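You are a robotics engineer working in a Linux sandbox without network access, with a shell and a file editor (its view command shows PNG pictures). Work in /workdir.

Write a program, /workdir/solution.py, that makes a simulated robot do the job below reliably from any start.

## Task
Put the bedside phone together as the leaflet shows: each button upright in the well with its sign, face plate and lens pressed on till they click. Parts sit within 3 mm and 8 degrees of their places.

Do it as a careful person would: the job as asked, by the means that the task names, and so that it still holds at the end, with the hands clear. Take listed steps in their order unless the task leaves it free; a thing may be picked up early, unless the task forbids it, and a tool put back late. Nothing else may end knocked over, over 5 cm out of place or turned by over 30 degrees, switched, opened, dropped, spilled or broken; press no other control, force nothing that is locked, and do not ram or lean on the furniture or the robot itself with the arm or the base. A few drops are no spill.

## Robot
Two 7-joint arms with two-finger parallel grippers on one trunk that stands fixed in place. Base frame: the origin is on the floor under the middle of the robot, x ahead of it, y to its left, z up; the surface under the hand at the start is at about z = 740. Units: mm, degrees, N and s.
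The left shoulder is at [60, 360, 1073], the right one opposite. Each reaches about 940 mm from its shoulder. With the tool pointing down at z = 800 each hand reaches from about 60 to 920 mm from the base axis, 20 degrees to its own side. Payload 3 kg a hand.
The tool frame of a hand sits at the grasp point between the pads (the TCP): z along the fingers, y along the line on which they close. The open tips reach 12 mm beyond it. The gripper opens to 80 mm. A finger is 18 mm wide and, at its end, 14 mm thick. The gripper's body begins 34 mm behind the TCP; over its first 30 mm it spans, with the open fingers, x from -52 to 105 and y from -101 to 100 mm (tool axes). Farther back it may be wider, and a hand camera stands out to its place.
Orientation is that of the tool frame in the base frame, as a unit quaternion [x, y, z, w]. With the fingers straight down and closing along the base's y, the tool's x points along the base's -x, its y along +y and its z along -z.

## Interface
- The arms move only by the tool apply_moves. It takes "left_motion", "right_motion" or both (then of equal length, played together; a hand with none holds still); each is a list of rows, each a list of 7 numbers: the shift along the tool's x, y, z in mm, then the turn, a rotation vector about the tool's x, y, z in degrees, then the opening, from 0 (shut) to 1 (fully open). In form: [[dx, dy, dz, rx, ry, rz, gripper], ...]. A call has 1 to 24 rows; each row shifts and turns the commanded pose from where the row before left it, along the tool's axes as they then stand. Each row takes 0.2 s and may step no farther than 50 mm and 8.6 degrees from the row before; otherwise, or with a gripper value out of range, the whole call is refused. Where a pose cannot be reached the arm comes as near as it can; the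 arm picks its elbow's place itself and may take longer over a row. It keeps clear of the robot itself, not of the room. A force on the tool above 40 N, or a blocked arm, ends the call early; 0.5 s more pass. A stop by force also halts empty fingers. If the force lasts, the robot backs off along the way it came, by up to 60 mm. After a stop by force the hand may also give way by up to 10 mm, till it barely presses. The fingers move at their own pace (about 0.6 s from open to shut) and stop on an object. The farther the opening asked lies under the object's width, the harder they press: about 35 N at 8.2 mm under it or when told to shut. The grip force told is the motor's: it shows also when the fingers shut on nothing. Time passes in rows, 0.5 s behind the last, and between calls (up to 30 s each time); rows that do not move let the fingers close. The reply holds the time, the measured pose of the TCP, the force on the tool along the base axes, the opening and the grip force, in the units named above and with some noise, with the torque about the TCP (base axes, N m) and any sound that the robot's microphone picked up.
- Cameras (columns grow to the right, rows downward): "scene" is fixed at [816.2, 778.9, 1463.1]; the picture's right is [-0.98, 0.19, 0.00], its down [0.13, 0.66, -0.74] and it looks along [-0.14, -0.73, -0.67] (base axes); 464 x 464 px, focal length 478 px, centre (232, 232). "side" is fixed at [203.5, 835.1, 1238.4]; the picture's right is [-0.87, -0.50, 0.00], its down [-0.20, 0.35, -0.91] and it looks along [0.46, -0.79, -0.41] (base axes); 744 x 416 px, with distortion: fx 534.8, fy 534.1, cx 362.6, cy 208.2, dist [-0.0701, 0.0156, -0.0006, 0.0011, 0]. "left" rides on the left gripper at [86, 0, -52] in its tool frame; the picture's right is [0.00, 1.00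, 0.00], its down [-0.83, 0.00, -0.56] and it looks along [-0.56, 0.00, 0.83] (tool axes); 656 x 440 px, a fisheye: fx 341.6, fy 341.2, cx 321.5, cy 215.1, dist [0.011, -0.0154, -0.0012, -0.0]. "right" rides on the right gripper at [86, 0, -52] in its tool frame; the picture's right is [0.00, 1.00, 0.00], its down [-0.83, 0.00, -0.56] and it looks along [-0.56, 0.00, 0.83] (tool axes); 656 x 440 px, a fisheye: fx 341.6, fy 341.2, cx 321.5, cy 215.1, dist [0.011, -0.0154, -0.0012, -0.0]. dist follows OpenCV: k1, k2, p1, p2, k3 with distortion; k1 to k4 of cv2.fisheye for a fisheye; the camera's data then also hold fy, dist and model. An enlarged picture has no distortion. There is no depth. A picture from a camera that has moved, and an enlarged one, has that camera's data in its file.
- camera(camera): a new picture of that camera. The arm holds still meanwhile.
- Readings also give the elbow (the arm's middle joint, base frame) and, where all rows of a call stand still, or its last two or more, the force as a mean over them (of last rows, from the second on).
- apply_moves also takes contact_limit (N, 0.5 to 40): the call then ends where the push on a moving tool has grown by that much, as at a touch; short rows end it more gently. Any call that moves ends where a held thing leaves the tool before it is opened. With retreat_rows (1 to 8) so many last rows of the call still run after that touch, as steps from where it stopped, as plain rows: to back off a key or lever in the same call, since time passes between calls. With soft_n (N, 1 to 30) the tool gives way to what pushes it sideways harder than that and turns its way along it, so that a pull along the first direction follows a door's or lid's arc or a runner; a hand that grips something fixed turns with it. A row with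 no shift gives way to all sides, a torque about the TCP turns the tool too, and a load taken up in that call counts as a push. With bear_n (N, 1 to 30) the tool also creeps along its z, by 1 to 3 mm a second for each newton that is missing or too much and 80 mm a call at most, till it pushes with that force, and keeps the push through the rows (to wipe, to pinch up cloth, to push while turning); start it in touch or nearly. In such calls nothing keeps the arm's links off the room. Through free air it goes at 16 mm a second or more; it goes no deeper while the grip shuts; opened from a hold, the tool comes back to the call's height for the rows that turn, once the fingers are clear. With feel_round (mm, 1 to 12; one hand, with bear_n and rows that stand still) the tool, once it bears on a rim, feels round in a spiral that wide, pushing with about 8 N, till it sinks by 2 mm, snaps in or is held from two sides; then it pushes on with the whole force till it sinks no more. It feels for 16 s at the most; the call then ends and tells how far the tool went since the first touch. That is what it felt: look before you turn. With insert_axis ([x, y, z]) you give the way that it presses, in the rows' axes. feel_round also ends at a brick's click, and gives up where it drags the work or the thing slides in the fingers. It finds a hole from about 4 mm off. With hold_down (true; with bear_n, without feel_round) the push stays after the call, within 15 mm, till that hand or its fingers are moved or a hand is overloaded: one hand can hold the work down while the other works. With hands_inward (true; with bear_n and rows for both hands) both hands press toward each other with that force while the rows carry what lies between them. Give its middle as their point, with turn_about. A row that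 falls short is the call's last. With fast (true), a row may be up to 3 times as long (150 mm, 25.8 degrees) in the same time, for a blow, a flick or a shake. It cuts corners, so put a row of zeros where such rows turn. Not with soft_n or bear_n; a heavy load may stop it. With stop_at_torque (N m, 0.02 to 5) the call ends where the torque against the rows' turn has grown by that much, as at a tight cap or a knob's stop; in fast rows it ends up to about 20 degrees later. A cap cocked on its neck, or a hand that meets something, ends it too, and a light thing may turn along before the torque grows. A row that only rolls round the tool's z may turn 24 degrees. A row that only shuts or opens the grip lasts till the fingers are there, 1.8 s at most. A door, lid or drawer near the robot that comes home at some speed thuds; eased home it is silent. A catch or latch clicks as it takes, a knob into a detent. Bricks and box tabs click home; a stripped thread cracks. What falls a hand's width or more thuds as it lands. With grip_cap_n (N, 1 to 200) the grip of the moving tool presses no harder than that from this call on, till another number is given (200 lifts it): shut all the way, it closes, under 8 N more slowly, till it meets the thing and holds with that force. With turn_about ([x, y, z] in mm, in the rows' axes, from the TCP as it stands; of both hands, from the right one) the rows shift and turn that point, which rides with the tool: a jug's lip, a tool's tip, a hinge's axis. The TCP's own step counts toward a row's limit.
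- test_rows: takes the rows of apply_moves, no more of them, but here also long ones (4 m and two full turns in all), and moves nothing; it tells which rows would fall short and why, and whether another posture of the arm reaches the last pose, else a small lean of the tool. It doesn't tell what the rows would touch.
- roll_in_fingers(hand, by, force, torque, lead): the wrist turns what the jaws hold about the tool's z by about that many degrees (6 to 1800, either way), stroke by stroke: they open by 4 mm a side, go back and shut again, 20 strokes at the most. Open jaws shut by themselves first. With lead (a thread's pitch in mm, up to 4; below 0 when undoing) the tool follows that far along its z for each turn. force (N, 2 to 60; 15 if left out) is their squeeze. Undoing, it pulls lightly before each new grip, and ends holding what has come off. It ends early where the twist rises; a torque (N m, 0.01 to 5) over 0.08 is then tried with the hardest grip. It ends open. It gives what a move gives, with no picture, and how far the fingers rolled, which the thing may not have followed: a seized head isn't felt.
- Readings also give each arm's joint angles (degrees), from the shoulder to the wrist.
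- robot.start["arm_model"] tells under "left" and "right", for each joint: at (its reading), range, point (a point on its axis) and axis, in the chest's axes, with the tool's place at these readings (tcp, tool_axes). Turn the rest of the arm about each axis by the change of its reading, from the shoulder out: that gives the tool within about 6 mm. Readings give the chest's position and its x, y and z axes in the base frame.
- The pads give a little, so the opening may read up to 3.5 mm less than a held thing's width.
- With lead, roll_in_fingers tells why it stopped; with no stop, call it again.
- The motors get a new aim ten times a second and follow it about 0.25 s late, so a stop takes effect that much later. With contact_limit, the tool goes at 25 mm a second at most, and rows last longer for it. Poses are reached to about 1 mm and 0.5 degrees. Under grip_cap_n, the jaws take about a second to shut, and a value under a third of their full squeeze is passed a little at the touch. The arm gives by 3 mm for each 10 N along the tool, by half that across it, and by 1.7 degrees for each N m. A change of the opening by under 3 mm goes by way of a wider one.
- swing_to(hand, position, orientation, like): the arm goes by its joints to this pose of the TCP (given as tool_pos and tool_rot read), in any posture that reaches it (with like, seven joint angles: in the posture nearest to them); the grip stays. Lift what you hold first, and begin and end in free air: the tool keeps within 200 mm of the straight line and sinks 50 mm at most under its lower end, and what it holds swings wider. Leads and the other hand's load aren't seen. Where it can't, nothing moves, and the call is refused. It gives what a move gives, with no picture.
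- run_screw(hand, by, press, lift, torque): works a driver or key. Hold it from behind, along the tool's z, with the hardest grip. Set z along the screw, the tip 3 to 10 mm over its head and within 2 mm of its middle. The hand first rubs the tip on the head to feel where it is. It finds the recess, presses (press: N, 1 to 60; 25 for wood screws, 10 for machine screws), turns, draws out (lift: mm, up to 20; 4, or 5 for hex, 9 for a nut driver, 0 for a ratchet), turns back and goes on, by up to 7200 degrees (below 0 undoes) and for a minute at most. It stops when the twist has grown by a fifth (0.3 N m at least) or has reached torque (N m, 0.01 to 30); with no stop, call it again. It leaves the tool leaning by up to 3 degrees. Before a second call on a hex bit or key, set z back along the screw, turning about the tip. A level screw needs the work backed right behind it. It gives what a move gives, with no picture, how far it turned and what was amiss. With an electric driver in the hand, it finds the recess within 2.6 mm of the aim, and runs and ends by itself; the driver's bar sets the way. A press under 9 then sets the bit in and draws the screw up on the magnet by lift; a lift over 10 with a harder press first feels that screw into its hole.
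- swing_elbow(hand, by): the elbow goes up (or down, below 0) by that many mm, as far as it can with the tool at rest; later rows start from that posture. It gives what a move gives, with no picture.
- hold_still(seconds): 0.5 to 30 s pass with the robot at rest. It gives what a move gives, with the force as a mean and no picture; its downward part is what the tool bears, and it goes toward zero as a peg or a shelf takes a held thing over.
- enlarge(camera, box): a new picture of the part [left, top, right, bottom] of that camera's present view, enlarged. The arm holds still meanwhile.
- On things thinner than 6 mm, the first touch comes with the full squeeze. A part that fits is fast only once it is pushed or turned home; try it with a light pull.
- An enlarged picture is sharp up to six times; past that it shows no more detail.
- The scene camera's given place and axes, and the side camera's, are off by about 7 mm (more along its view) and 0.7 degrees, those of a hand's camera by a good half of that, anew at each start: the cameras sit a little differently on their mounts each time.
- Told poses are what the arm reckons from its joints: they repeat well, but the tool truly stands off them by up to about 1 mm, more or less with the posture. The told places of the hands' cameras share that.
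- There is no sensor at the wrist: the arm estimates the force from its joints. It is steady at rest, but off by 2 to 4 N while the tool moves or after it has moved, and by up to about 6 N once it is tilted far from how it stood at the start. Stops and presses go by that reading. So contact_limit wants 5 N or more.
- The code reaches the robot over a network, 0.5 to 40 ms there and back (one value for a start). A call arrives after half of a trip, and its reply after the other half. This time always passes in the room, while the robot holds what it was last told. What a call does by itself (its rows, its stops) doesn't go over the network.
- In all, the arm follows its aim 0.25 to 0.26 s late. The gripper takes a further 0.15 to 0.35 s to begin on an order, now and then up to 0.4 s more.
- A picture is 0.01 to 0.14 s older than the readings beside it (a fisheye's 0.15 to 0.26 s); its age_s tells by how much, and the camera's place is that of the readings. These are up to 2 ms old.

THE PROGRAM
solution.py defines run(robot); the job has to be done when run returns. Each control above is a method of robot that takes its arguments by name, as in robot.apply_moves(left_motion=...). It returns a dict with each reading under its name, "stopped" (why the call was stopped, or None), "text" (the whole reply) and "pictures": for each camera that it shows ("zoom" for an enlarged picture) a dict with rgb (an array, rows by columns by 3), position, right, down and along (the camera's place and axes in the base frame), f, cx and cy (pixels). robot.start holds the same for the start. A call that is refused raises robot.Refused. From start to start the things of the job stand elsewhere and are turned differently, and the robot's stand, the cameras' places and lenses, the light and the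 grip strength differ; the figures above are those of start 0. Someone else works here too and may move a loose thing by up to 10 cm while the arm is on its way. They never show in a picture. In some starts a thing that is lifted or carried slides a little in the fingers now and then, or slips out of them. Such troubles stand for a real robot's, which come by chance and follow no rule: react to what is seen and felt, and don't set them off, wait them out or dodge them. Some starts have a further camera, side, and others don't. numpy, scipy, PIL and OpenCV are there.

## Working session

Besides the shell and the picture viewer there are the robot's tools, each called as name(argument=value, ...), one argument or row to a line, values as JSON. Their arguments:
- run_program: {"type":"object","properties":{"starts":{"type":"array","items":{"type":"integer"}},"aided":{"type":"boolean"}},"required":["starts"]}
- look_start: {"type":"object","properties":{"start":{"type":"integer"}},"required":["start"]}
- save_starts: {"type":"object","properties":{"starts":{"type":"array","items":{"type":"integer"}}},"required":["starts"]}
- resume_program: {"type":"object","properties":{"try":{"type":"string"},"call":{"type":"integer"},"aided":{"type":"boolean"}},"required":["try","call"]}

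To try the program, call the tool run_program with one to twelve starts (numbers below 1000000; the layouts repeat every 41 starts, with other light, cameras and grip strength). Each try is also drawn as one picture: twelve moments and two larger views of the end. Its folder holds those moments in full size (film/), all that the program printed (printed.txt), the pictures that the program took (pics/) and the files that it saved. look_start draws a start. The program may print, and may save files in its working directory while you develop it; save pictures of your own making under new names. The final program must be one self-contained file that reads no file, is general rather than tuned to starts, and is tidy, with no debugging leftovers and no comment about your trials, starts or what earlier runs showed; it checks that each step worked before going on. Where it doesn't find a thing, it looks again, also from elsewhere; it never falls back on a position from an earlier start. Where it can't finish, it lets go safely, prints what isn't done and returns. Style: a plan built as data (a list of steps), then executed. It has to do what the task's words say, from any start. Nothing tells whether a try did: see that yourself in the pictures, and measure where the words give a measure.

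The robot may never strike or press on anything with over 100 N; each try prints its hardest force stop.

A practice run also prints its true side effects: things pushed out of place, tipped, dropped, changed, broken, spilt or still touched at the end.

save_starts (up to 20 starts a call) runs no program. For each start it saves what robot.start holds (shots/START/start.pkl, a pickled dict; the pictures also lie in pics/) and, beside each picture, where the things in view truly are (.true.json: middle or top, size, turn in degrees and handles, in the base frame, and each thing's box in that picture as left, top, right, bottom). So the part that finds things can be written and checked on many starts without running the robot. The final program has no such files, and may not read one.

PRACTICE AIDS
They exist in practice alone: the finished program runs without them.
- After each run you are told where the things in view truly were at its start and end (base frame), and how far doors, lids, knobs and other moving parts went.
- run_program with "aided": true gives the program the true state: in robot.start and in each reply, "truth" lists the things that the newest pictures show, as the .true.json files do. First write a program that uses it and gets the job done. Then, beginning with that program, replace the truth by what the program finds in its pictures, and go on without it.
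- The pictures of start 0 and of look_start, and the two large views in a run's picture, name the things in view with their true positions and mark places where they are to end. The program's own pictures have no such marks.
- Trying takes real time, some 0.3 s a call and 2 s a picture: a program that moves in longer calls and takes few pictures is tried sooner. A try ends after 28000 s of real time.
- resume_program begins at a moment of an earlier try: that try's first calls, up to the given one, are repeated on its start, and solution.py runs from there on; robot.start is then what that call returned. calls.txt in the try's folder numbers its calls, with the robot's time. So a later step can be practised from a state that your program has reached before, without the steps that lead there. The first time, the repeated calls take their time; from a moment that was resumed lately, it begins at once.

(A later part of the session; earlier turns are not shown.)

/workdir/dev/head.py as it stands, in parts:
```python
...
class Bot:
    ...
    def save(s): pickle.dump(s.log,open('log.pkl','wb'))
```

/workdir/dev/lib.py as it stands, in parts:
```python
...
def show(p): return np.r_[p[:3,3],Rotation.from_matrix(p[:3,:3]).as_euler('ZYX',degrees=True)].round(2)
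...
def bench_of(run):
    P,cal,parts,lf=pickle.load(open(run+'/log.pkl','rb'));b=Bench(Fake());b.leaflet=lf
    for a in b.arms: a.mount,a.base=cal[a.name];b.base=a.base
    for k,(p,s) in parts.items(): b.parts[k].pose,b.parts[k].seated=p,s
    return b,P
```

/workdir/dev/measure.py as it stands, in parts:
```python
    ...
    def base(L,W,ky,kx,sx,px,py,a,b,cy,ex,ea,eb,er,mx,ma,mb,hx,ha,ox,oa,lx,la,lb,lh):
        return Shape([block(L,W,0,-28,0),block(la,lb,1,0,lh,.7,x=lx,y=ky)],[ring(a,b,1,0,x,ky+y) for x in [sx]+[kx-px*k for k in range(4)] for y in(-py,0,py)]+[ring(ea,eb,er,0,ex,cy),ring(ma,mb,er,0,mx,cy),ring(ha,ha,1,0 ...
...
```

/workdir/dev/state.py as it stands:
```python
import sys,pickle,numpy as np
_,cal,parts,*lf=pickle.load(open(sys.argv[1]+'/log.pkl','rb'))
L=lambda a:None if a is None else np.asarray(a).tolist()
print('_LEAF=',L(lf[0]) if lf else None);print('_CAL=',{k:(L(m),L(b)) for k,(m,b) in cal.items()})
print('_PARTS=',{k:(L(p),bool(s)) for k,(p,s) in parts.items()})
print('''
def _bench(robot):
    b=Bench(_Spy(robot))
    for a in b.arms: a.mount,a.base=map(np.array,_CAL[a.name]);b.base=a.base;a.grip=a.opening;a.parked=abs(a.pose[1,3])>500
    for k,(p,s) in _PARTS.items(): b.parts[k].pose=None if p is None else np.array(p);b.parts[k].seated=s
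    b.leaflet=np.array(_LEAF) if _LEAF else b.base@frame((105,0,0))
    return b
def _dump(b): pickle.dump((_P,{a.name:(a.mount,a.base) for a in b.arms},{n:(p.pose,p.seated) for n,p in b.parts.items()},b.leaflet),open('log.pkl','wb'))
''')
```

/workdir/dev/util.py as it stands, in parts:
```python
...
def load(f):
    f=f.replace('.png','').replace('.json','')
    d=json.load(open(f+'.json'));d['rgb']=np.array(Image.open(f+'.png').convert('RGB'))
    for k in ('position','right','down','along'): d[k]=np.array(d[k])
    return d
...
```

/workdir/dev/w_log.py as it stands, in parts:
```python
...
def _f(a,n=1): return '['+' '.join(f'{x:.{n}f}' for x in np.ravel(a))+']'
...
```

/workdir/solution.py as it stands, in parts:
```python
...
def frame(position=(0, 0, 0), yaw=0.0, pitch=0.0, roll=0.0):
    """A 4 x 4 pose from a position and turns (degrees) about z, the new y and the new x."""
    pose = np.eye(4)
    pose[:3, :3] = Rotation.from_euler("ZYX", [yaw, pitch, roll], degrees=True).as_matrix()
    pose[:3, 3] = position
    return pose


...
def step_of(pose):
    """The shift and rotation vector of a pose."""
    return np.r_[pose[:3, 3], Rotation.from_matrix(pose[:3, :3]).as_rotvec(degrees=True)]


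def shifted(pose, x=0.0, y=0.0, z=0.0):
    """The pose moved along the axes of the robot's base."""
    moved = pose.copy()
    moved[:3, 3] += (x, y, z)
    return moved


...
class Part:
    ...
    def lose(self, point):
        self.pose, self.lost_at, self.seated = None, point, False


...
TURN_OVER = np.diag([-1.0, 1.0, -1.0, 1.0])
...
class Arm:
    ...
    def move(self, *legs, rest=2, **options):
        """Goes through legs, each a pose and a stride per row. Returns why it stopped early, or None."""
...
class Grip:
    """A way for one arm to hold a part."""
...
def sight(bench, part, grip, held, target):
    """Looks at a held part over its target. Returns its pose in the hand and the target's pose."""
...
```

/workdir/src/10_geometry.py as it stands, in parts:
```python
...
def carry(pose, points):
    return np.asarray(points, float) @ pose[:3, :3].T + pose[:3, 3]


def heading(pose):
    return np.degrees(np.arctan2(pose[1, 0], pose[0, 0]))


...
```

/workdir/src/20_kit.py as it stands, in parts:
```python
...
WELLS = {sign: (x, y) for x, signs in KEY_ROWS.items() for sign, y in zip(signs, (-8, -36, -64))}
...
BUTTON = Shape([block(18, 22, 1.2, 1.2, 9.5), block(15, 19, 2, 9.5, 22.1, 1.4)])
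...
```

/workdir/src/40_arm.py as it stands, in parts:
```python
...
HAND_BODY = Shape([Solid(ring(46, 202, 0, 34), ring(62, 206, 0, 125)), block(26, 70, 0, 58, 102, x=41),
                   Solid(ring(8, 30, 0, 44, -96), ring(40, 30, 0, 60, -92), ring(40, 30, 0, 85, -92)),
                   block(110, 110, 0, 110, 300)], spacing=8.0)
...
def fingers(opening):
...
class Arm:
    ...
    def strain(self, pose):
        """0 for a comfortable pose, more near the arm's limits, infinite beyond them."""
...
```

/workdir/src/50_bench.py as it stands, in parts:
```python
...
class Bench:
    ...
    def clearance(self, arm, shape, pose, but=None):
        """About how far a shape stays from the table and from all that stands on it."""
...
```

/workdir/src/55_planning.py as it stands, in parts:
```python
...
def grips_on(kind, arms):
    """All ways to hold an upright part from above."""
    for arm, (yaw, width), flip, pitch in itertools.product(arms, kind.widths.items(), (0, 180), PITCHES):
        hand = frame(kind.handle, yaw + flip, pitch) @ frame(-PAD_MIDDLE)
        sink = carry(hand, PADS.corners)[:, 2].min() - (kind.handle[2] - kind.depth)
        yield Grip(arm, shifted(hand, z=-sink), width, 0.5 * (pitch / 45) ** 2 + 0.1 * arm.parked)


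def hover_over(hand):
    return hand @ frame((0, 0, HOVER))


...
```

View /workdir/pics/a.png

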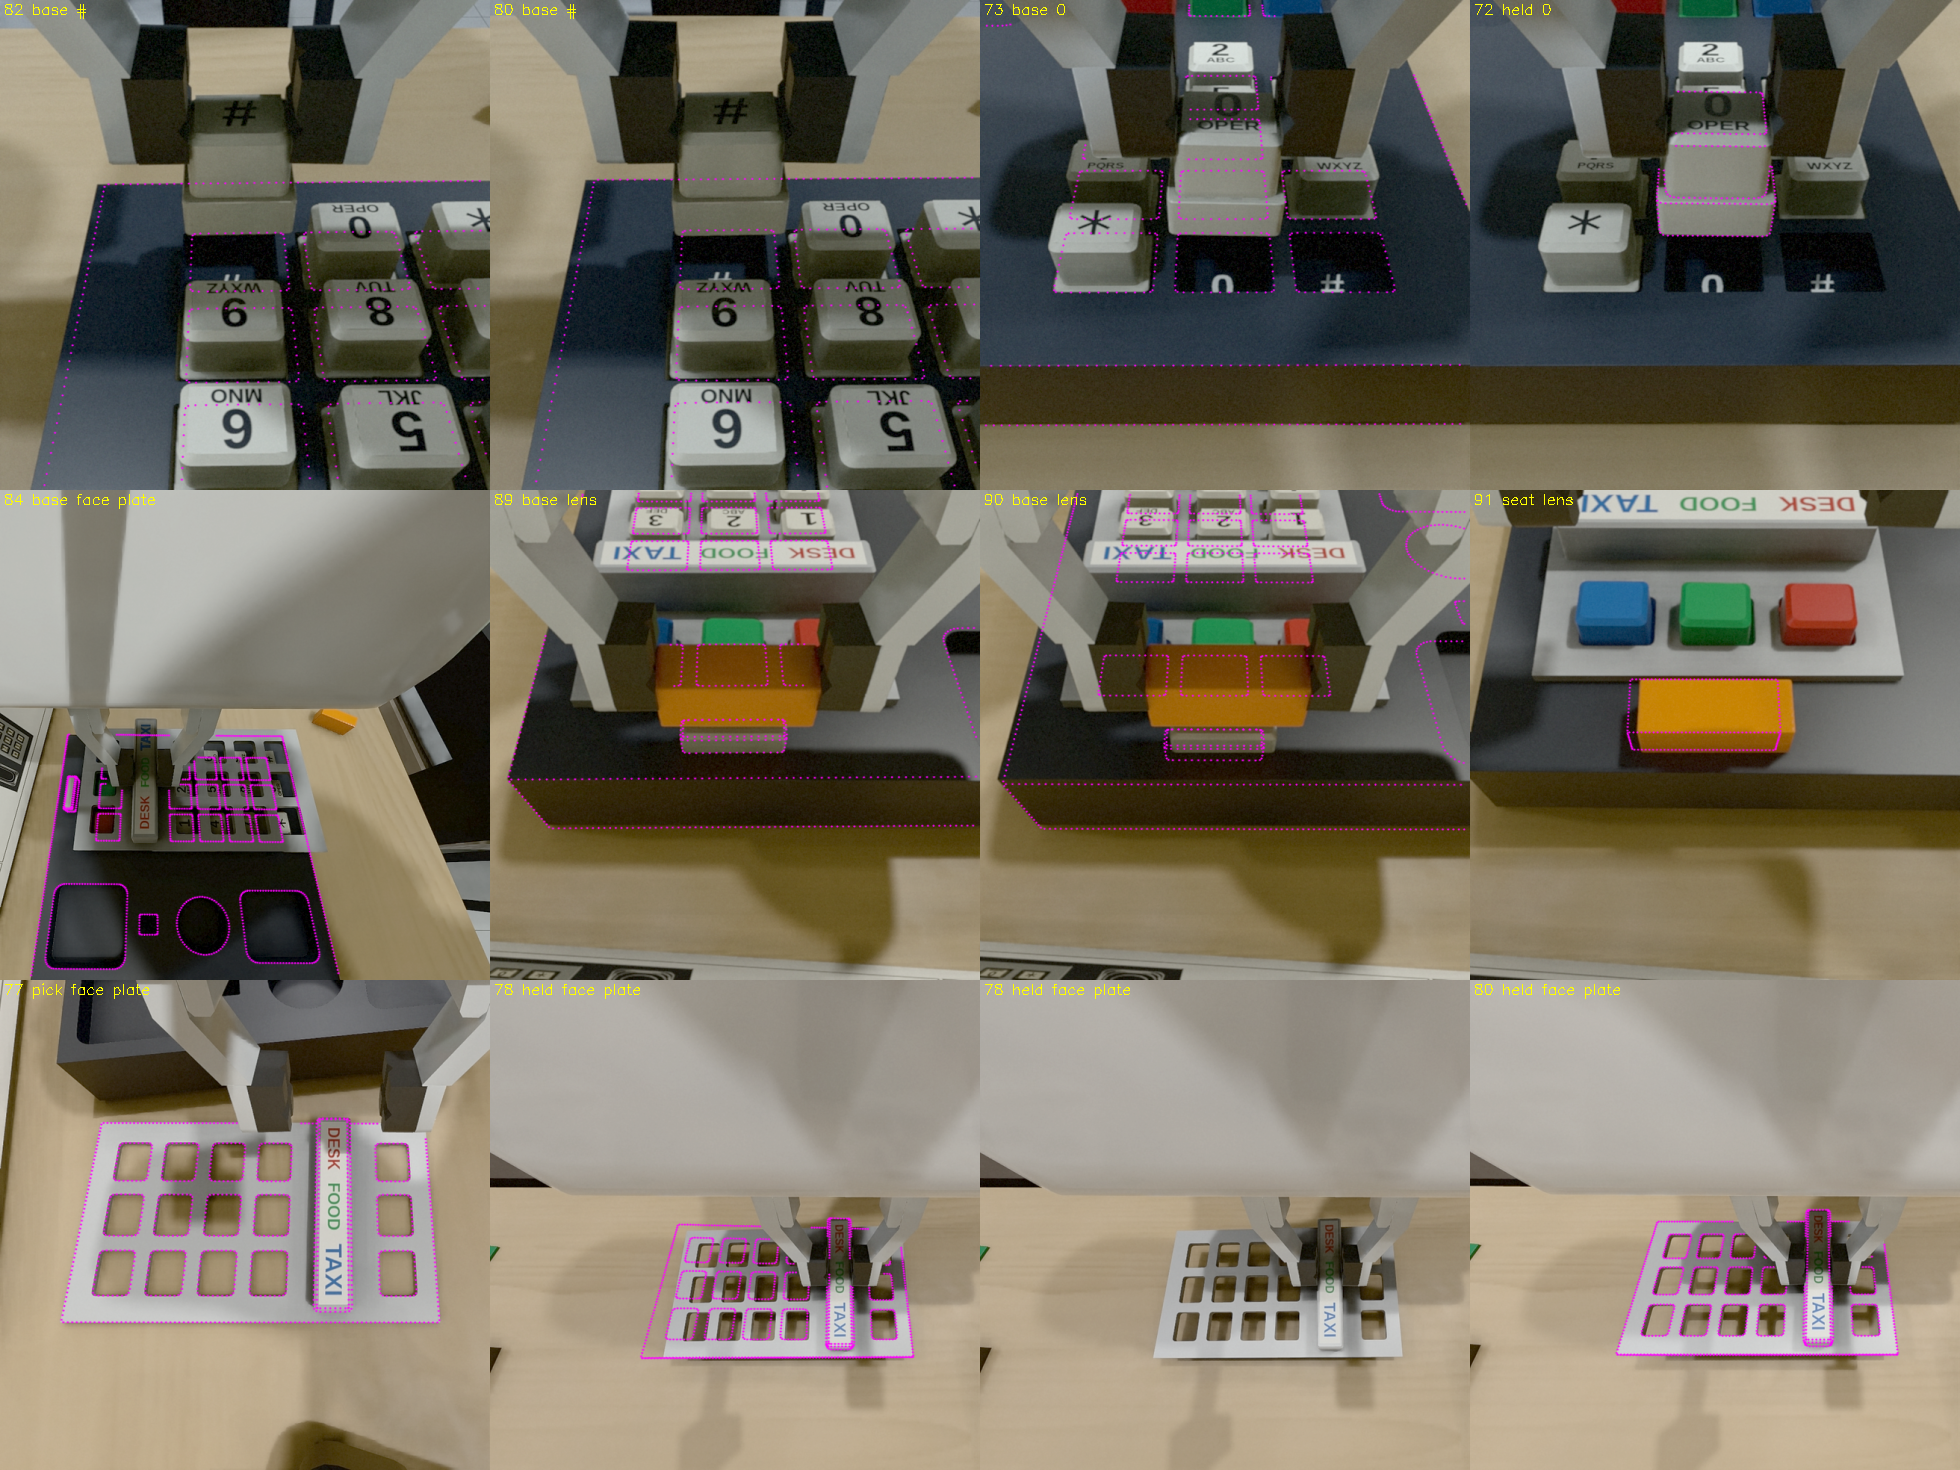

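```bash
cd /workdir && cat > dev/t4.py <<'E'
def run(robot):
    for n in('left','right'): robot.start['pictures'][n]=robot.camera(camera=n)['pictures'][n]
    r=robot.hold_still(seconds=.5)
    for k in r:
        if k!='pictures': robot.start[k]=r[k]
    b=_bench(robot);a=b.arms[1];a.grip=10.5
    p0=a.pose;cum=np.zeros(3)
    def go(*steps,rest=3,**kw):
        nonlocal cum
        rows=[[-s[0],s[1],-s[2],0,0,0,10.5/80] for s in list(steps)+[(0,0,0)]*rest];cum=cum+np.sum(list(steps)+[(0,0,0)],axis=0)
        a.reply=robot.apply_moves(right_motion=rows,**kw);e=step_of(inv(p0)@a.pose)
        print(_f(cum),'err',_f(e[:3]-cum,2),_f(e[3:],2),_f(a.force))
    for k in range(4): go()
    for k in range(3):
        a.reply=robot.hold_still(seconds=.5);print('hold',_f(step_of(inv(p0)@a.pose),2))
    for k in range(5): go((.3,0,0))
    for k in range(5): go((-.3,0,0))
    for k in range(4): go((0,0,-1))
    for k in range(3): go((0,0,4));go((0,0,-4))
    for k in range(2): go((0,0,1),contact_limit=12)
    for k in range(2): go((0,0,-1),soft_n=3)
E
(cat src/*.py dev/w_log.py; python dev/state.py runs/015_start12; cat dev/t4.py) > solution.py
```

```text
(no output)
```

resume_program(
  try="runs/015_start12",
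  call=241,
)

```text
start 12: the program ran to its end; ended at 455 s after 34 calls; force stops 0; side effects: phone star is still touched; picture: runs/016_start12/film.png
truly, at the start (base frame, mm): one button middle [508.0, -4.0, 751.0], turned -90.0 degrees; two button middle [695.0, -193.0, 751.0], turned 18.0 degrees; three button middle [534.0, -202.0, 751.0], turned -166.0 degrees; four button middle [453.0, -281.0, 751.0], turned 53.0 degrees; five button middle [730.0, -432.0, 751.0], turned -180.0 degrees; six button middle [612.0, -330.0, 751.0], turned 50.0 degrees; seven button middle [605.0, -279.0, 751.0], turned 104.0 degrees; eight button middle [751.0, -263.0, 751.0], turned -79.0 degrees; nine button middle [750.0, -339.0, 751.0], turned -34.0 degrees; star button middle [652.0, -225.0, 751.0], turned 19.0 degrees; zero button middle [485.0, 37.0, 751.0], turned 62.0 degrees; hash button middle [525.0, -160.0, 751.0], turned -114.0 degrees; red service button middle [543.0, -481.0, 751.0], turned 90.0 degrees; green service button middle [517.0, -61.0, 751.0], turned -124.0 degrees; blue service button middle [580.0, -424.0, 751.0], turned -11.0 degrees; hook plunger middle [590.0, -199.0, 752.0], turned -19.0 degrees
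truly, at the end (base frame, mm): one button middle [674.0, -40.0, 771.0], turned -89.0 degrees; two button middle [674.0, -68.0, 771.0], turned -89.0 degrees; three button middle [674.0, -95.0, 771.0], turned -89.0 degrees; four button middle [650.0, -40.0, 771.0], turned -90.0 degrees; five button middle [650.0, -68.0, 771.0], turned -89.0 degrees; six button middle [650.0, -96.0, 771.0], turned -90.0 degrees; seven button middle [626.0, -40.0, 771.0], turned -89.0 degrees; eight button middle [626.0, -68.0, 771.0], turned -89.0 degrees; nine button middle [626.0, -96.0, 771.0], turned -89.0 degrees; star button middle [602.0, -41.0, 794.0], turned -89.0 degrees; zero button middle [485.0, 37.0, 751.0], turned 62.0 degrees; hash button middle [525.0, -160.0, 751.0], turned -114.0 degrees; red service button middle [734.0, -39.0, 771.0], turned -90.0 degrees; green service button middle [734.0, -67.0, 771.0], turned 92.0 degrees; blue service button middle [734.0, -95.0, 771.0], turned -89.0 degrees; hook plunger middle [590.0, -199.0, 752.0], turned -19.0 degrees
[0.0 0.0 0.0] err [0.00 0.00 0.00] [-0.00 0.00 -0.00] [1.3 2.1 -0.2]
[0.0 0.0 0.0] err [0.00 0.00 0.00] [-0.00 0.00 -0.00] [1.6 2.0 -0.2]
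[0.0 0.0 0.0] err [0.00 0.00 0.00] [-0.00 0.00 -0.00] [1.8 1.8 0.0]
[0.0 0.0 0.0] err [0.00 0.00 0.00] [-0.00 0.00 -0.00] [1.8 1.9 0.4]
hold [0.00 0.00 0.00 -0.00 0.00 -0.00]
hold [0.00 0.00 0.00 -0.00 0.00 -0.00]
hold [0.00 0.00 0.00 -0.00 0.00 -0.00]
[0.3 0.0 0.0] err [-0.30 0.00 0.00] [-0.00 0.00 -0.00] [0.6 1.4 -0.1]
[0.6 0.0 0.0] err [-0.60 0.00 0.00] [-0.00 0.00 -0.00] [0.6 1.7 0.2]
[0.9 0.0 0.0] err [-0.09 0.38 0.10] [-0.00 0.00 -0.00] [0.6 0.7 -0.3]
[1.2 0.0 0.0] err [-0.01 -0.62 0.20] [-0.00 0.00 -0.00] [-0.8 0.5 -0.6]
[1.5 0.0 0.0] err [-0.31 -0.62 0.10] [-0.00 0.00 -0.00] [-0.5 0.7 -0.8]
[1.2 0.0 0.0] err [-0.01 -0.62 0.10] [-0.00 0.00 -0.00] [-0.3 0.2 -1.4]
[0.9 0.0 0.0] err [0.29 -0.62 0.10] [-0.00 0.00 -0.00] [-0.3 -0.3 -1.5]
[0.6 0.0 0.0] err [0.59 -0.62 0.10] [-0.00 0.00 -0.00] [-0.4 -0.1 -1.8]
[0.3 0.0 0.0] err [-0.40 0.20 0.20] [-0.00 0.00 -0.00] [2.0 -1.8 -1.7]
[-0.0 0.0 0.0] err [-0.10 0.10 0.10] [-0.00 0.00 -0.00] [1.9 -1.8 -1.5]
[-0.0 0.0 -1.0] err [0.01 0.30 0.10] [-0.00 0.00 -0.00] [2.0 0.5 0.2]
[-0.0 0.0 -2.0] err [0.10 0.00 0.00] [-0.00 0.00 -0.00] [0.9 -0.5 -0.2]
[-0.0 0.0 -3.0] err [-0.10 0.01 0.20] [-0.00 0.00 -0.00] [0.0 -0.7 -0.6]
[-0.0 0.0 -4.0] err [-0.10 0.11 0.30] [-0.00 0.00 -0.00] [0.0 0.6 0.6]
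[-0.0 0.0 0.0] err [0.00 0.20 0.20] [-0.00 0.00 -0.00] [1.1 -0.5 -2.0]
[-0.0 0.0 -4.0] err [0.10 0.11 -0.20] [-0.00 0.00 -0.00] [1.3 0.3 -2.1]
[-0.0 0.0 0.0] err [0.00 0.00 -0.40] [-0.00 0.00 -0.00] [-0.5 0.4 -1.4]
[-0.0 0.0 -4.0] err [0.00 0.11 0.10] [-0.00 0.00 -0.00] [1.2 -0.2 -0.2]
[-0.0 0.0 0.0] err [-0.40 0.11 -0.10] [-0.00 0.00 -0.00] [-0.6 -0.5 -3.0]
[-0.0 0.0 -4.0] err [-0.30 0.01 -0.20] [-0.00 0.00 -0.00] [1.0 -1.0 -0.8]
[-0.0 0.0 -3.0] err [-0.50 -0.08 -0.20] [-0.00 0.00 -0.00] [0.3 -1.6 -2.1]
[-0.0 0.0 -2.0] err [-0.10 0.21 -0.20] [-0.00 0.00 -0.00] [0.6 0.0 -2.5]
[-0.0 0.0 -3.0] err [-0.20 0.01 -0.30] [-0.00 0.00 -0.00] [0.8 0.3 -1.1]
[-0.0 0.0 -4.0] err [-0.40 -0.08 -0.10] [-0.00 0.00 -0.00] [0.4 1.7 -0.3]
```

```bash
cd /workdir && python - <<'E' > dev/_extra.py
import pickle,numpy as np
P=pickle.load(open('runs/015_start12/log.pkl','rb'))[0]
print('_BASE0=np.array(',P[70][7].tolist(),');_HELD0=np.array(',(np.linalg.inv(P[69][5])@P[69][7]).tolist(),')')
E
cat > dev/t4.py <<'E'
def run(robot):
    for n in('left','right'): robot.start['pictures'][n]=robot.camera(camera=n)['pictures'][n]
    r=robot.hold_still(seconds=.5)
    for k in r:
        if k!='pictures': robot.start[k]=r[k]
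    b=_bench(robot);a=b.arms[1];a.grip=10.5;a.base=_BASE0
    for n in '*0#': b.parts[n].lose(None)
    p=b.parts['*'];g=Grip(a,inv(_HELD0),19,0);T=frame(p.seat)
    held,goal=sight(b,p,g,_HELD0,T);hand=goal@inv(held)
    def mv(*l,**k):
        t=a.move(*l,**k);a.aim=l[-1][0]
    es=[]
    for z in(16,14,16,14,16,13): mv((shifted(hand,z=z),5),rest=1);es.append((a.pose-a.aim)[:3,3])
    print(np.round(es,1).tolist());a.aim=shifted(a.aim,*np.mean(es,0))
    for x,y in [(x,0) for x in np.arange(-2,2.1,.5)]+[(-.4,y) for y in np.arange(-2,2.1,.5)]:
        mv((shifted(hand,x,y,12),3),(shifted(hand,x,y,7.5),1.2),rest=1);print(x,y,_f((a.pose-hand)[:3,3]),_f(a.force))
        mv((shifted(hand,x,y,12.5),3),rest=0)
    mv((shifted(hand,z=27),5));h2,g2=sight(b,p,g,held,T);print(_f(step_of(inv(held)@h2),2),_f(step_of(inv(goal)@g2),2));_dump(b)
E
(cat src/*.py dev/w_log.py; python dev/state.py runs/015_start12; cat dev/_extra.py dev/t4.py) > solution.py
```

```text
(no output)
```

resume_program(
  try="runs/015_start12",
  call=241,
)

```text
start 12: the program ran to its end; ended at 472 s after 48 calls; force stops 0; side effects: phone star is still touched; picture: runs/017_start12/film.png
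truly, at the start (base frame, mm): one button middle [508.0, -4.0, 751.0], turned -90.0 degrees; two button middle [695.0, -193.0, 751.0], turned 18.0 degrees; three button middle [534.0, -202.0, 751.0], turned -166.0 degrees; four button middle [453.0, -281.0, 751.0], turned 53.0 degrees; five button middle [730.0, -432.0, 751.0], turned -180.0 degrees; six button middle [612.0, -330.0, 751.0], turned 50.0 degrees; seven button middle [605.0, -279.0, 751.0], turned 104.0 degrees; eight button middle [751.0, -263.0, 751.0], turned -79.0 degrees; nine button middle [750.0, -339.0, 751.0], turned -34.0 degrees; star button middle [652.0, -225.0, 751.0], turned 19.0 degrees; zero button middle [485.0, 37.0, 751.0], turned 62.0 degrees; hash button middle [525.0, -160.0, 751.0], turned -114.0 degrees; red service button middle [543.0, -481.0, 751.0], turned 90.0 degrees; green service button middle [517.0, -61.0, 751.0], turned -124.0 degrees; blue service button middle [580.0, -424.0, 751.0], turned -11.0 degrees; hook plunger middle [590.0, -199.0, 752.0], turned -19.0 degrees
truly, at the end (base frame, mm): one button middle [674.0, -40.0, 771.0], turned -89.0 degrees; two button middle [674.0, -68.0, 771.0], turned -89.0 degrees; three button middle [674.0, -95.0, 771.0], turned -89.0 degrees; four button middle [650.0, -40.0, 771.0], turned -90.0 degrees; five button middle [650.0, -68.0, 771.0], turned -89.0 degrees; six button middle [650.0, -96.0, 771.0], turned -90.0 degrees; seven button middle [626.0, -40.0, 771.0], turned -89.0 degrees; eight button middle [626.0, -68.0, 771.0], turned -89.0 degrees; nine button middle [626.0, -96.0, 771.0], turned -89.0 degrees; star button middle [602.0, -41.0, 799.0], turned -89.0 degrees; zero button middle [485.0, 37.0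, 751.0], turned 62.0 degrees; hash button middle [525.0, -160.0, 751.0], turned -114.0 degrees; red service button middle [733.0, -39.0, 771.0], turned -90.0 degrees; green service button middle [734.0, -67.0, 771.0], turned 92.0 degrees; blue service button middle [734.0, -95.0, 771.0], turned -89.0 degrees; hook plunger middle [590.0, -199.0, 752.0], turned -19.0 degrees
[[0.1, -0.2, -0.5], [0.2, -0.1, 0.4], [-0.0, -0.1, -0.2], [0.3, -0.2, -0.3], [0.1, 0.0, -0.4], [0.3, 0.0, 0.3]]
-2.0 0 [-1.5 -0.1 8.0] [2.4 -0.4 0.1]
-1.5 0 [-1.4 -0.6 7.4] [0.5 0.9 0.5]
-1.0 0 [-1.2 -0.5 7.8] [-0.1 1.1 0.2]
-0.5 0 [-0.4 -0.1 9.5] [-1.1 -2.8 1.8]
0.0 0 [-0.5 -0.2 8.1] [-1.1 0.3 -0.6]
0.5 0 [0.3 0.3 10.1] [-2.3 -2.0 4.1]
1.0 0 [1.2 -0.2 10.7] [0.0 -0.7 3.2]
1.5 0 [1.6 0.0 10.8] [-3.2 0.9 2.9]
2.0 0 [2.4 0.5 10.7] [1.2 -0.8 2.4]
-0.4 -2.0 [-0.3 -1.2 10.2] [1.6 1.1 2.1]
-0.4 -1.5 [-0.0 -1.1 9.7] [0.4 -0.5 1.9]
-0.4 -1.0 [-0.3 -1.0 9.7] [1.5 0.2 2.1]
-0.4 -0.5 [-0.6 -0.5 8.4] [1.4 1.1 1.2]
-0.4 0.0 [-0.5 -0.5 8.8] [-1.2 0.6 -1.7]
-0.4 0.5 [-0.4 0.4 9.2] [0.5 -1.4 -1.2]
-0.4 1.0 [-0.5 0.8 9.7] [1.8 -0.2 -0.2]
-0.4 1.5 [-0.5 0.4 8.7] [0.3 -1.3 -0.9]
-0.4 2.0 [-0.2 1.2 10.1] [1.0 -2.9 0.6]
[0.70 0.28 -0.17 0.12 -0.05 -0.06] [0.23 0.12 0.18 0.06 0.00 0.01]
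```

```bash
cd /workdir && cat > dev/s1.py <<'E'
from lib import *
for run in sorted(glob.glob(sys.argv[1])):
    P=pickle.load(open(run+'/log.pkl','rb'))[0];out=[]
    for i,(tag,name,pic,m,pose,hand,op,exp) in enumerate(P):
        if tag=='held' and P[i-1][0]=='pick' and name in WELLS:
            c=BUTTON.middle;d=(carry(pose,c)-carry(exp,c))@frame(yaw=heading(hand))[:3,:3]
            zb=np.nan
            if i+1<len(P) and P[i+1][0]=='base': w=(*WELLS[name],30);zb=(carry(P[i+1][4],w)-carry(P[i+1][7],w))[2]
            n=0
            while i+2*n<len(P) and P[i+2*n][0]=='held':n+=1
            out.append(f"{name[0]}{'L' if np.allclose(m,pickle_m) else 'R'}" if 0 else f"{name[0]}({heading(hand):.0f}) {d[0]:.1f},{d[2]:.1f}|{d[2]-zb:.1f}{'!'*(n-1)}")
    print(run[-7:],'  '.join(out))
E
python dev/s1.py 'runs/015_*'
cat > dev/s2.py <<'E'
from lib import *
for s,n in((3,'4'),(11,'5'),(12,'face plate')):
    b,_=bench_of(f'runs/015_start{s}');p=b.parts[n];print(s,show(p.pose),'leaflet',show(b.leaflet))
    for where,pose,seat in(('pick',p.pose,False),('seat',b.base@frame(p.seat),True)):
        L=[]
        for g in grips_on(p.kind,b.arms):
            h=pose@g.hand;st=max(g.arm.strain(h),g.arm.strain(hover_over(h)))
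            if st<9: L.append(f"{g.arm.name[0]}{heading(h):.0f}/{show(h)[4]:.0f}:{st:.1f},{b.clearance(g.arm,fingers(round(g.width+(-1 if seat else 12))),h,p):.0f},{min(b.clearance(g.arm,HAND_BODY,q,p) for q in(h,hover_over(h))):.0f}")
        if where=='pick' or s==12: print(' ',where,' '.join(L))
E
python dev/s2.py; python - <<'E'
import pickle
s=pickle.load(open('/workdir/shots/1/start.pkl','rb'))
print({k:v for k,v in s['arm_model']['right'].items()})
E
python - <<'E'
import sys;sys.path.insert(0,'/workdir/dev')
from PIL import Image
import glob
ims=[Image.open(glob.glob(f'/workdir/shots/{s}/pics/*scene.png')[0]).convert('RGB').resize((650,650)) for s in(3,11,12)]
o=Image.new('RGB',(1950,650))
for k,i in enumerate(ims):o.paste(i,(650*k,0))
o.save('/workdir/pics/a.png')
E
```

```text
_start0 r(0) 0.2,0.8|0.5  g(-180) -1.5,0.2|0.8  b(0) -0.7,0.3|-0.2  1(0) -0.6,0.9|0.6  2(-0) -0.7,1.7|0.8!  3(180) -1.1,1.7|1.4  4(-0) -1.7,2.2|2.1!  5(0) -1.0,1.9|1.4  6(-0) -0.9,1.4|0.8  7(180) -0.2,-0.1|-0.7  8(-180) -1.0,0.1|-0.2  9(-180) -0.7,0.9|0.5!  *(0) -0.7,1.7|0.7  0(0) -2.0,2.2|1.7!  #(-180) -0.7,1.1|0.9!  #(-180) -1.8,1.0|0.4  #(-179) -1.7,1.5|0.7  #(-179) -1.0,0.7|-0.2
start11 r(90) 0.3,0.5|-0.4  g(180) -0.3,0.2|0.8  b(90) 0.3,0.2|-0.1  1(1) -0.3,0.8|0.8  2(-0) 0.1,-1.7|-1.8  3(0) -0.5,0.4|0.6  4(0) -0.2,-1.7|-1.9
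start12 r(180) -0.5,0.8|0.7  g(0) -0.0,0.4|-0.0  b(90) -0.6,0.9|0.7  1(0) -1.1,1.5|0.6  2(0) -0.8,1.4|0.7  3(90) -1.6,0.9|1.8  4(0) -0.4,0.6|0.0  5(-0) -2.2,1.6|1.0!  6(0) -1.0,2.0|1.3!  7(180) -0.9,0.7|0.3  8(0) -0.7,1.3|0.7!  9(0) -0.6,1.4|0.6!  *(1) -1.0,1.3|0.8!  0(1) -0.5,1.4|1.2!  #(2) -1.9,2.1|2.0!
_start3 r(-180) -1.6,1.0|0.4  g(-179) -0.2,0.7|0.2  b(-89) -0.0,0.4|0.0  1(0) -1.2,1.3|0.7!  2(-90) -0.1,0.8|0.3  3(0) -1.0,0.6|1.1
_start5 r(-180) 0.2,0.8|1.4  g(-0) -0.6,0.2|-0.1  b(-180) 0.2,-3.8|-3.5  1(0) -1.2,0.4|0.0  2(-180) -0.3,1.1|0.8  3(-180) -1.0,0.9|0.8  4(1) -1.6,0.8|0.4  5(0) -1.0,0.9|0.5  6(0) -1.1,1.4|1.1  7(0) -0.4,0.7|0.5  8(0) -1.4,0.4|0.2!  9(0) -0.9,0.8|0.5  *(-0) -1.1,0.8|0.6  0(90) -0.3,0.9|0.9  #(1) -1.5,0.8|1.0
_start6 r(0) -0.8,0.6|-0.1  g(0) -1.5,1.1|0.4  b(-0) -1.2,1.3|0.7!  1(-0) -0.8,1.3|0.6  2(180) -1.7,1.7|0.9  3(0) -1.4,1.6|1.1!  4(-0) -2.1,1.9|1.0  5(-0) -1.1,1.4|0.8  6(90) -1.3,1.7|1.0  7(-0) -0.9,1.7|0.6!  8(-0) -1.5,0.8|0.6  9(-180) -1.7,1.2|0.3  *(90) -1.5,1.6|1.0  0(0) -1.2,1.8|1.4  #(-180) -0.7,0.6|-0.2
3 [ 875.62 -130.69  741.15   56.9     0.      0.  ] leaflet [859.14 151.94 741.15  -1.66   0.     0.  ]
  pick r147/30:0.9,11,-31 r147/38:0.7,9,-31 r147/46:0.9,8,-30
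11 [ 907.37 -148.79  740.44  -38.82    0.      0.  ] leaflet [829.43 126.23 740.44   2.3    0.     0.  ]
  pick 
12 [709.21 165.62 739.75   1.49   0.     0.  ] leaflet [839.64 -45.22 739.75   0.6    0.     0.  ]
  pick l91/0:0.8,9,14 l91/10:0.8,9,14 l91/20:0.9,9,14 l91/30:1.0,9,11 l91/38:1.2,9,1 l91/46:1.4,8,-7 l-89/0:0.0,9,14 l-89/-10:0.0,9,8 l-89/10:0.0,9,13 l-89/-20:0.1,9,-8 l-89/20:0.0,9,10 l-89/30:0.2,9,8 l-89/38:0.5,9,5 l-89/46:1.5,8,2
  seat l-88/0:0.0,-0,49 l-88/-10:0.0,-0,45 l-88/10:0.9,-0,45 l-88/-20:0.0,0,29 r92/0:0.0,1,48 r92/-10:0.0,1,45 r92/10:0.0,1,45 r92/-20:0.1,1,36 r92/20:0.0,1,42 r92/30:0.2,1,40 r92/38:0.4,1,34 r92/46:1.5,1,22
{'at': [10.26, -11.61, 6.67, 142.85, 1.78, 48.71, 15.6], 'range': [[-164.0, 164.0], [-99.0, 99.0], [-164.0, 164.0], [6.0, 174.0], [-164.0, 164.0], [-33.0, 179.0], [-209.0, 119.0]], 'point': [[60.0, -360.0, 0.0], [60.0, -360.0, 0.0], [-2.6, -371.3, 309.5], [74.7, -347.6, 326.0], [404.3, -252.8, 134.5], [404.3, -252.8, 134.5], [489.0, -229.1, 27.5]], 'axis': [[0.0, 0.0, 1.0], [-0.178, 0.984, 0.0], [-0.1981, -0.0358, 0.9795], [-0.2888, 0.9571, -0.0234], [0.7236, 0.2022, -0.66], [-0.2693, 0.9631, -0.0001], [-0.0001, -0.0001, -1.0]], 'slides': [False, False, False, False, False, False, False], 'tcp': [489.0, -229.2, -72.5], 'tool_axes': [[-1.0, -0.0004, 0.0001], [-0.0004, 1.0, -0.0001], [-0.0001, -0.0001, -1.0]]}
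```

View /workdir/pics/a.png

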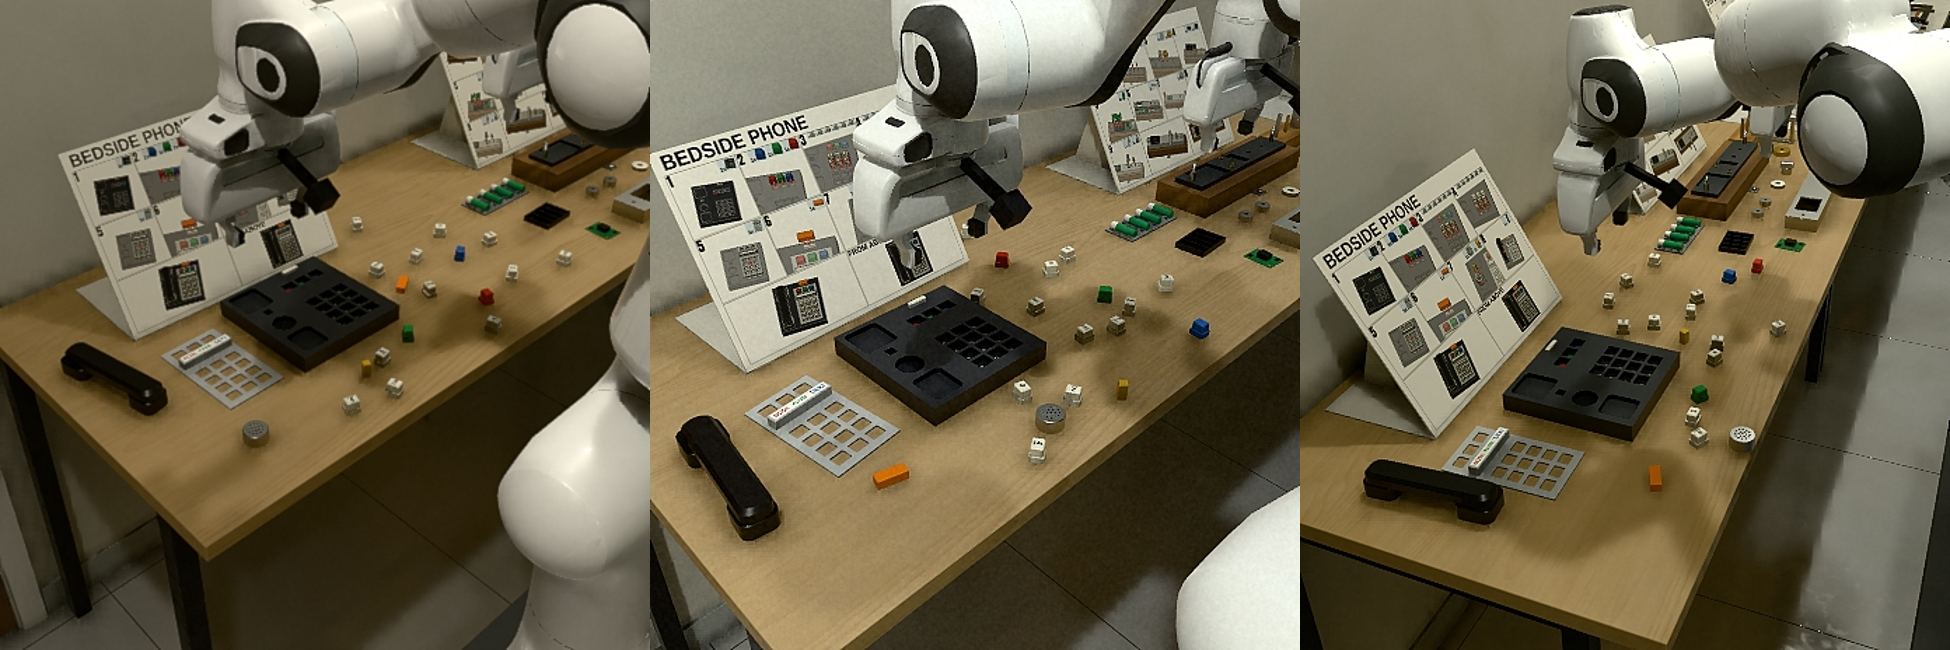

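```bash
cd /workdir && cat > dev/t4.py <<'E'
def run(robot):
    r=robot.hold_still(seconds=.5)
    for n in('left','right'): print(r[n+'_joint angles'],r[n+'_elbow'],r[n+'_tool_pos'],r[n+'_tool_rot'])
    print(r['text'][:1500])
E
(cat src/*.py dev/w_log.py dev/t4.py) > solution.py; dev/lg runs/015_start5/log.txt | cut -c1-34 | tr '\n' ';'; ls runs/015_start5/film; grep -h -o "held#[0-9]* [^]]*\]" runs/015_start11/log.txt | tr '\n' ' '
```

```text
 leaflet .75 [154.0 12.2 0 0 0 2.0;red @59 r [180 30] w19 pick#0 .87[;green @72 r [0 -20] w19 pick#5 .82;blue @84 r [180 20] w19 pick#10 .9;1 @97 r [0 -10] w19 pick#15 .90[.6;2 @109 r [180 30] w19 pick#20 .88[;3 @122 r [180 0] w19 pick#25 .87[-;4 @134 r [0 -10] w19 pick#30 .91[1;5 @146 r [0 0] w19 pick#35 .86[.1 ;6 @158 r [0 0] w19 pick#40 .89[.2 ;7 @170 r [0 0] w19 pick#45 .83[.9 ;8 @183 r [0 0] w19 pick#50 .86[-.3;9 @200 r [0 0] w19 pick#57 .87[.2 ;* @212 r [0 0] w19 pick#62 .87[.7 ;0 @224 r [90 0] w15 pick#67 .88[.6;# @236 r [0 0] w19 pick#72 .89[-.1;face plate @249 l [180 20] w16 STA;face plate @269 l [180 20] w16 STA;face plate @282 r [90 -20] w16 pic;end @299;00_0s.png
01_26s.png
02_59s.png
03_86s.png
04_116s.png
05_149s.png
06_178s.png
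07_225s.png
08_279s.png
09_346s.png
10_434s.png
11_540s.png
held#1 0.76[0.4 -0.3 0.5 0.1 -1.3 -0.0] held#6 0.86[0.4 -1.1 0.2 -0.4 -0.1 -0.2] held#11 0.75[-0.2 0.3 0.2 -0.0 0.6 -0.1] held#16 0.88[-0.2 0.0 0.8 0.3 -0.5 -0.1] held#21 0.73[-1.7 0.1 -1.5 -0.1 9.1 -0.0] held#26 0.83[-0.4 0.3 0.4 -0.0 -0.5 -0.1] held#31 0.76[-2.1 0.3 -1.6 -0.0 9.0 -0.0] 
```

resume_program(
  try="runs/015_start5",
  call=289,
)

```text
start 5: the program ran to its end; ended at 514 s after 1 calls; force stops 0; side effects: none; picture: runs/018_start5/film.png
truly, at the start (base frame, mm): one button middle [667.0, -326.0, 751.0], turned 7.0 degrees; two button middle [920.0, -243.0, 751.0], turned -72.0 degrees; three button middle [543.0, -145.0, 751.0], turned -102.0 degrees; four button middle [616.0, -113.0, 751.0], turned 34.0 degrees; five button middle [577.0, 130.0, 751.0], turned 29.0 degrees; six button middle [644.0, -260.0, 751.0], turned 32.0 degrees; seven button middle [704.0, -453.0, 751.0], turned -160.0 degrees; eight button middle [779.0, -251.0, 751.0], turned 70.0 degrees; nine button middle [790.0, -162.0, 751.0], turned -65.0 degrees; star button middle [670.0, -123.0, 751.0], turned -141.0 degrees; zero button middle [608.0, -336.0, 751.0], turned -33.0 degrees; hash button middle [609.0, -209.0, 751.0], turned 49.0 degrees; red service button middle [552.0, -61.0, 751.0], turned -77.0 degrees; green service button middle [848.0, -152.0, 751.0], turned 156.0 degrees; blue service button middle [828.0, -273.0, 751.0], turned -106.0 degrees; hook plunger middle [573.0, 266.0, 752.0], turned -25.0 degrees
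truly, at the end (base frame, mm): one button middle [773.0, 13.0, 771.0], turned -90.0 degrees; two button middle [773.0, -16.0, 771.0], turned -90.0 degrees; three button middle [773.0, -44.0, 771.0], turned -90.0 degrees; four button middle [749.0, 12.0, 771.0], turned -90.0 degrees; five button middle [749.0, -15.0, 771.0], turned -90.0 degrees; six button middle [749.0, -44.0, 771.0], turned -89.0 degrees; seven button middle [725.0, 13.0, 771.0], turned -90.0 degrees; eight button middle [725.0, -16.0, 771.0], turned -90.0 degrees; nine button middle [725.0, -43.0, 771.0], turned -90.0 degrees; star button middle [701.0, 12.0, 771.0], turned -90.0 degrees; zero button middle [701.0, -16.0, 771.0], turned -90.0 degrees; hash button middle [701.0, -44.0, 771.0], turned -90.0 degrees; red service button middle [833.0, 12.0, 771.0], turned 90.0 degrees; green service button middle [833.0, -15.0, 771.0], turned 90.0 degrees; blue service button middle [833.0, -43.0, 771.0], turned -90.0 degrees; hook plunger middle [573.0, 266.0, 752.0], turned -25.0 degrees
[-9.1, -36.9, -15.8, 150.7, -10.4, 65.6, -17.2] [-68.1, 362.0, 1373.0] [376.3, 518.3, 1081.1] [-0.003, 1.0, 0.0, -0.001]
[145.8, -69.7, -120.7, 93.0, -52.9, 74.7, -138.4] [356.9, -476.0, 1143.0] [640.0, -213.2, 762.1] [0.984, -0.002, -0.175, 0.0]
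clock: 514.3
left_tool_pos: [376.3, 518.3, 1081.1]
left_tool_rot: [-0.003, 1.0, 0.0, -0.001]
left_wrist_force: [0.6, -0.5, 0.0]
left_mean force: [0.61, -0.69, -0.03]
left_wrist_torque: [0.22, 0.06, -0.13]
left_opening: 18.3
left_finger_force: 0.1
left_joint angles: [-9.1, -36.9, -15.8, 150.7, -10.4, 65.6, -17.2]
left_elbow: [-68.1, 362.0, 1373.0]
right_tool_pos: [640.0, -213.2, 762.1]
right_tool_rot: [0.984, -0.002, -0.175, 0.0]
right_wrist_force: [-1.1, 1.8, 1.8]
right_mean force: [-1.17, 1.76, 1.8]
right_wrist_torque: [-0.09, -0.02, 0.04]
right_opening: 26.9
right_finger_force: 0.0
right_joint angles: [145.8, -69.7, -120.7, 93.0, -52.9, 74.7, -138.4]
right_elbow: [356.9, -476.0, 1143.0]
chest position: [-0.1, -0.0, 1072.9]
chest axes: [[1.0, 0.0, 0.0], [0.0, 1.0, 0.0], [0.0, 0.0, 1.0]]
```

View /workdir/runs/015_start5/film.png

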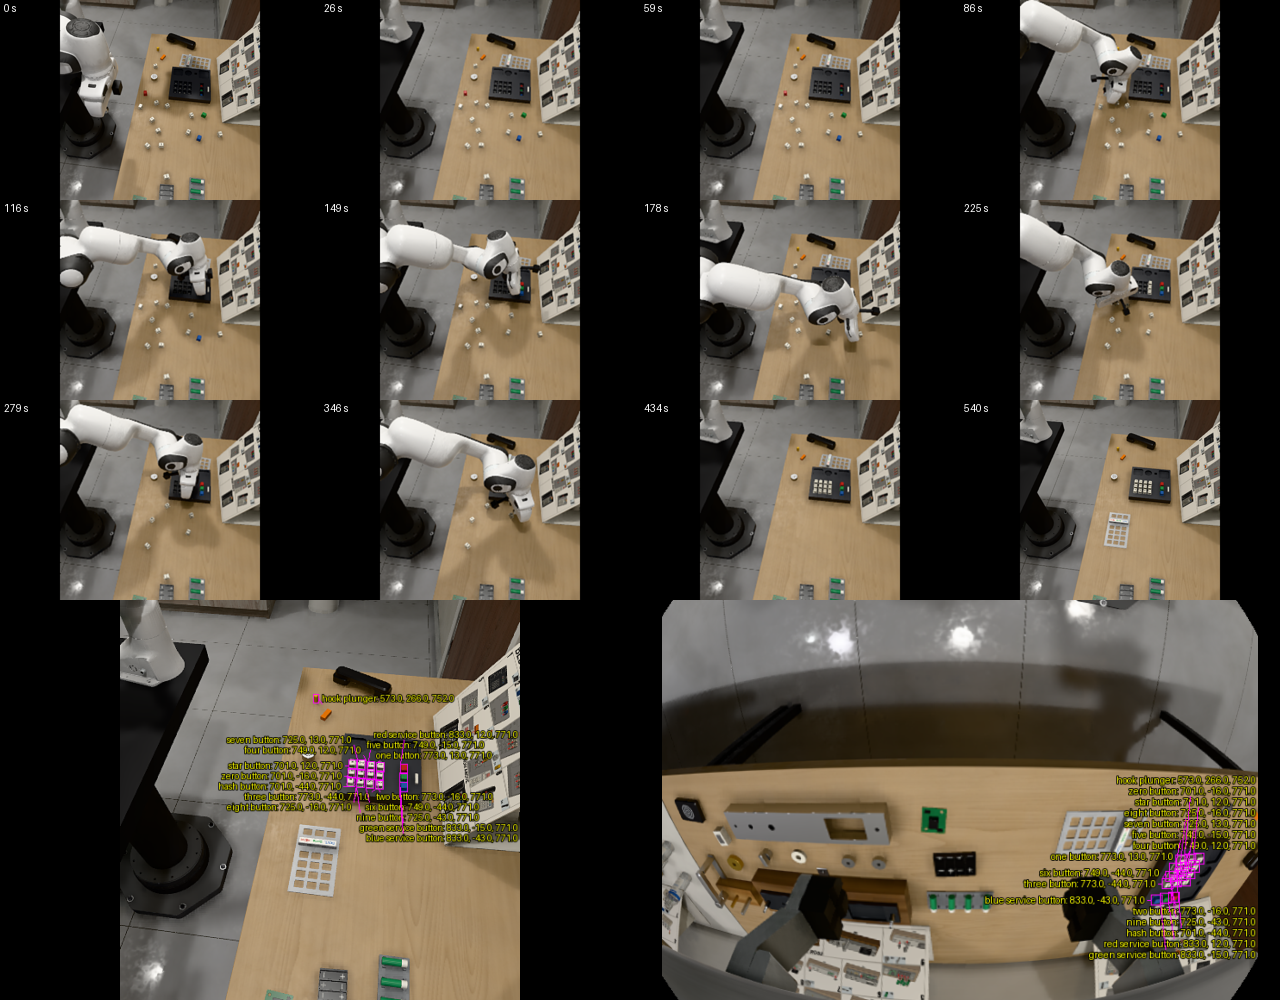

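```bash
cd /workdir && cat > dev/t4.py <<'E'
def run(robot):
    for n in('left','right'): robot.start['pictures'][n]=robot.camera(camera=n)['pictures'][n]
    r=robot.hold_still(seconds=.5)
    for k in r:
        if k!='pictures': robot.start[k]=r[k]
    b=_bench(robot);a=b.arms[1]
    def J(t): print(t,a.reply['clock'],a.reply['right_joint angles'],_f(a.pose[:3,3]))
    a.move((shifted(a.aim,z=230),25));J('up')
    def swing(p):
        t=p@TURN_OVER
        try:
            a.reply=robot.swing_to(hand='right',position=t[:3,3].tolist(),orientation=Rotation.from_matrix(t[:3,:3]).as_quat().tolist(),like=[0,15,0,105,0,60,0]);a.aim=a.pose;J('swung');return True
        except robot.Refused as e: print('refused',e)
    if not swing(frame((560,-450,1020))):
        a.move((frame((500,-360,1020)),40));J('home');swing(frame((560,-450,1020)))
    for p in (frame((520,-620,1000)),frame((640,-213,850),90,-20),frame((380,-520,1080)),frame((640,-213,850),90,-20),frame((500,-360,1020))):
        a.move((p,44));J('go')
    swing(frame((560,-450,1020)))
E
(cat src/*.py dev/w_log.py; python dev/state.py runs/015_start5; cat dev/t4.py) > solution.py
```

```text
(no output)
```

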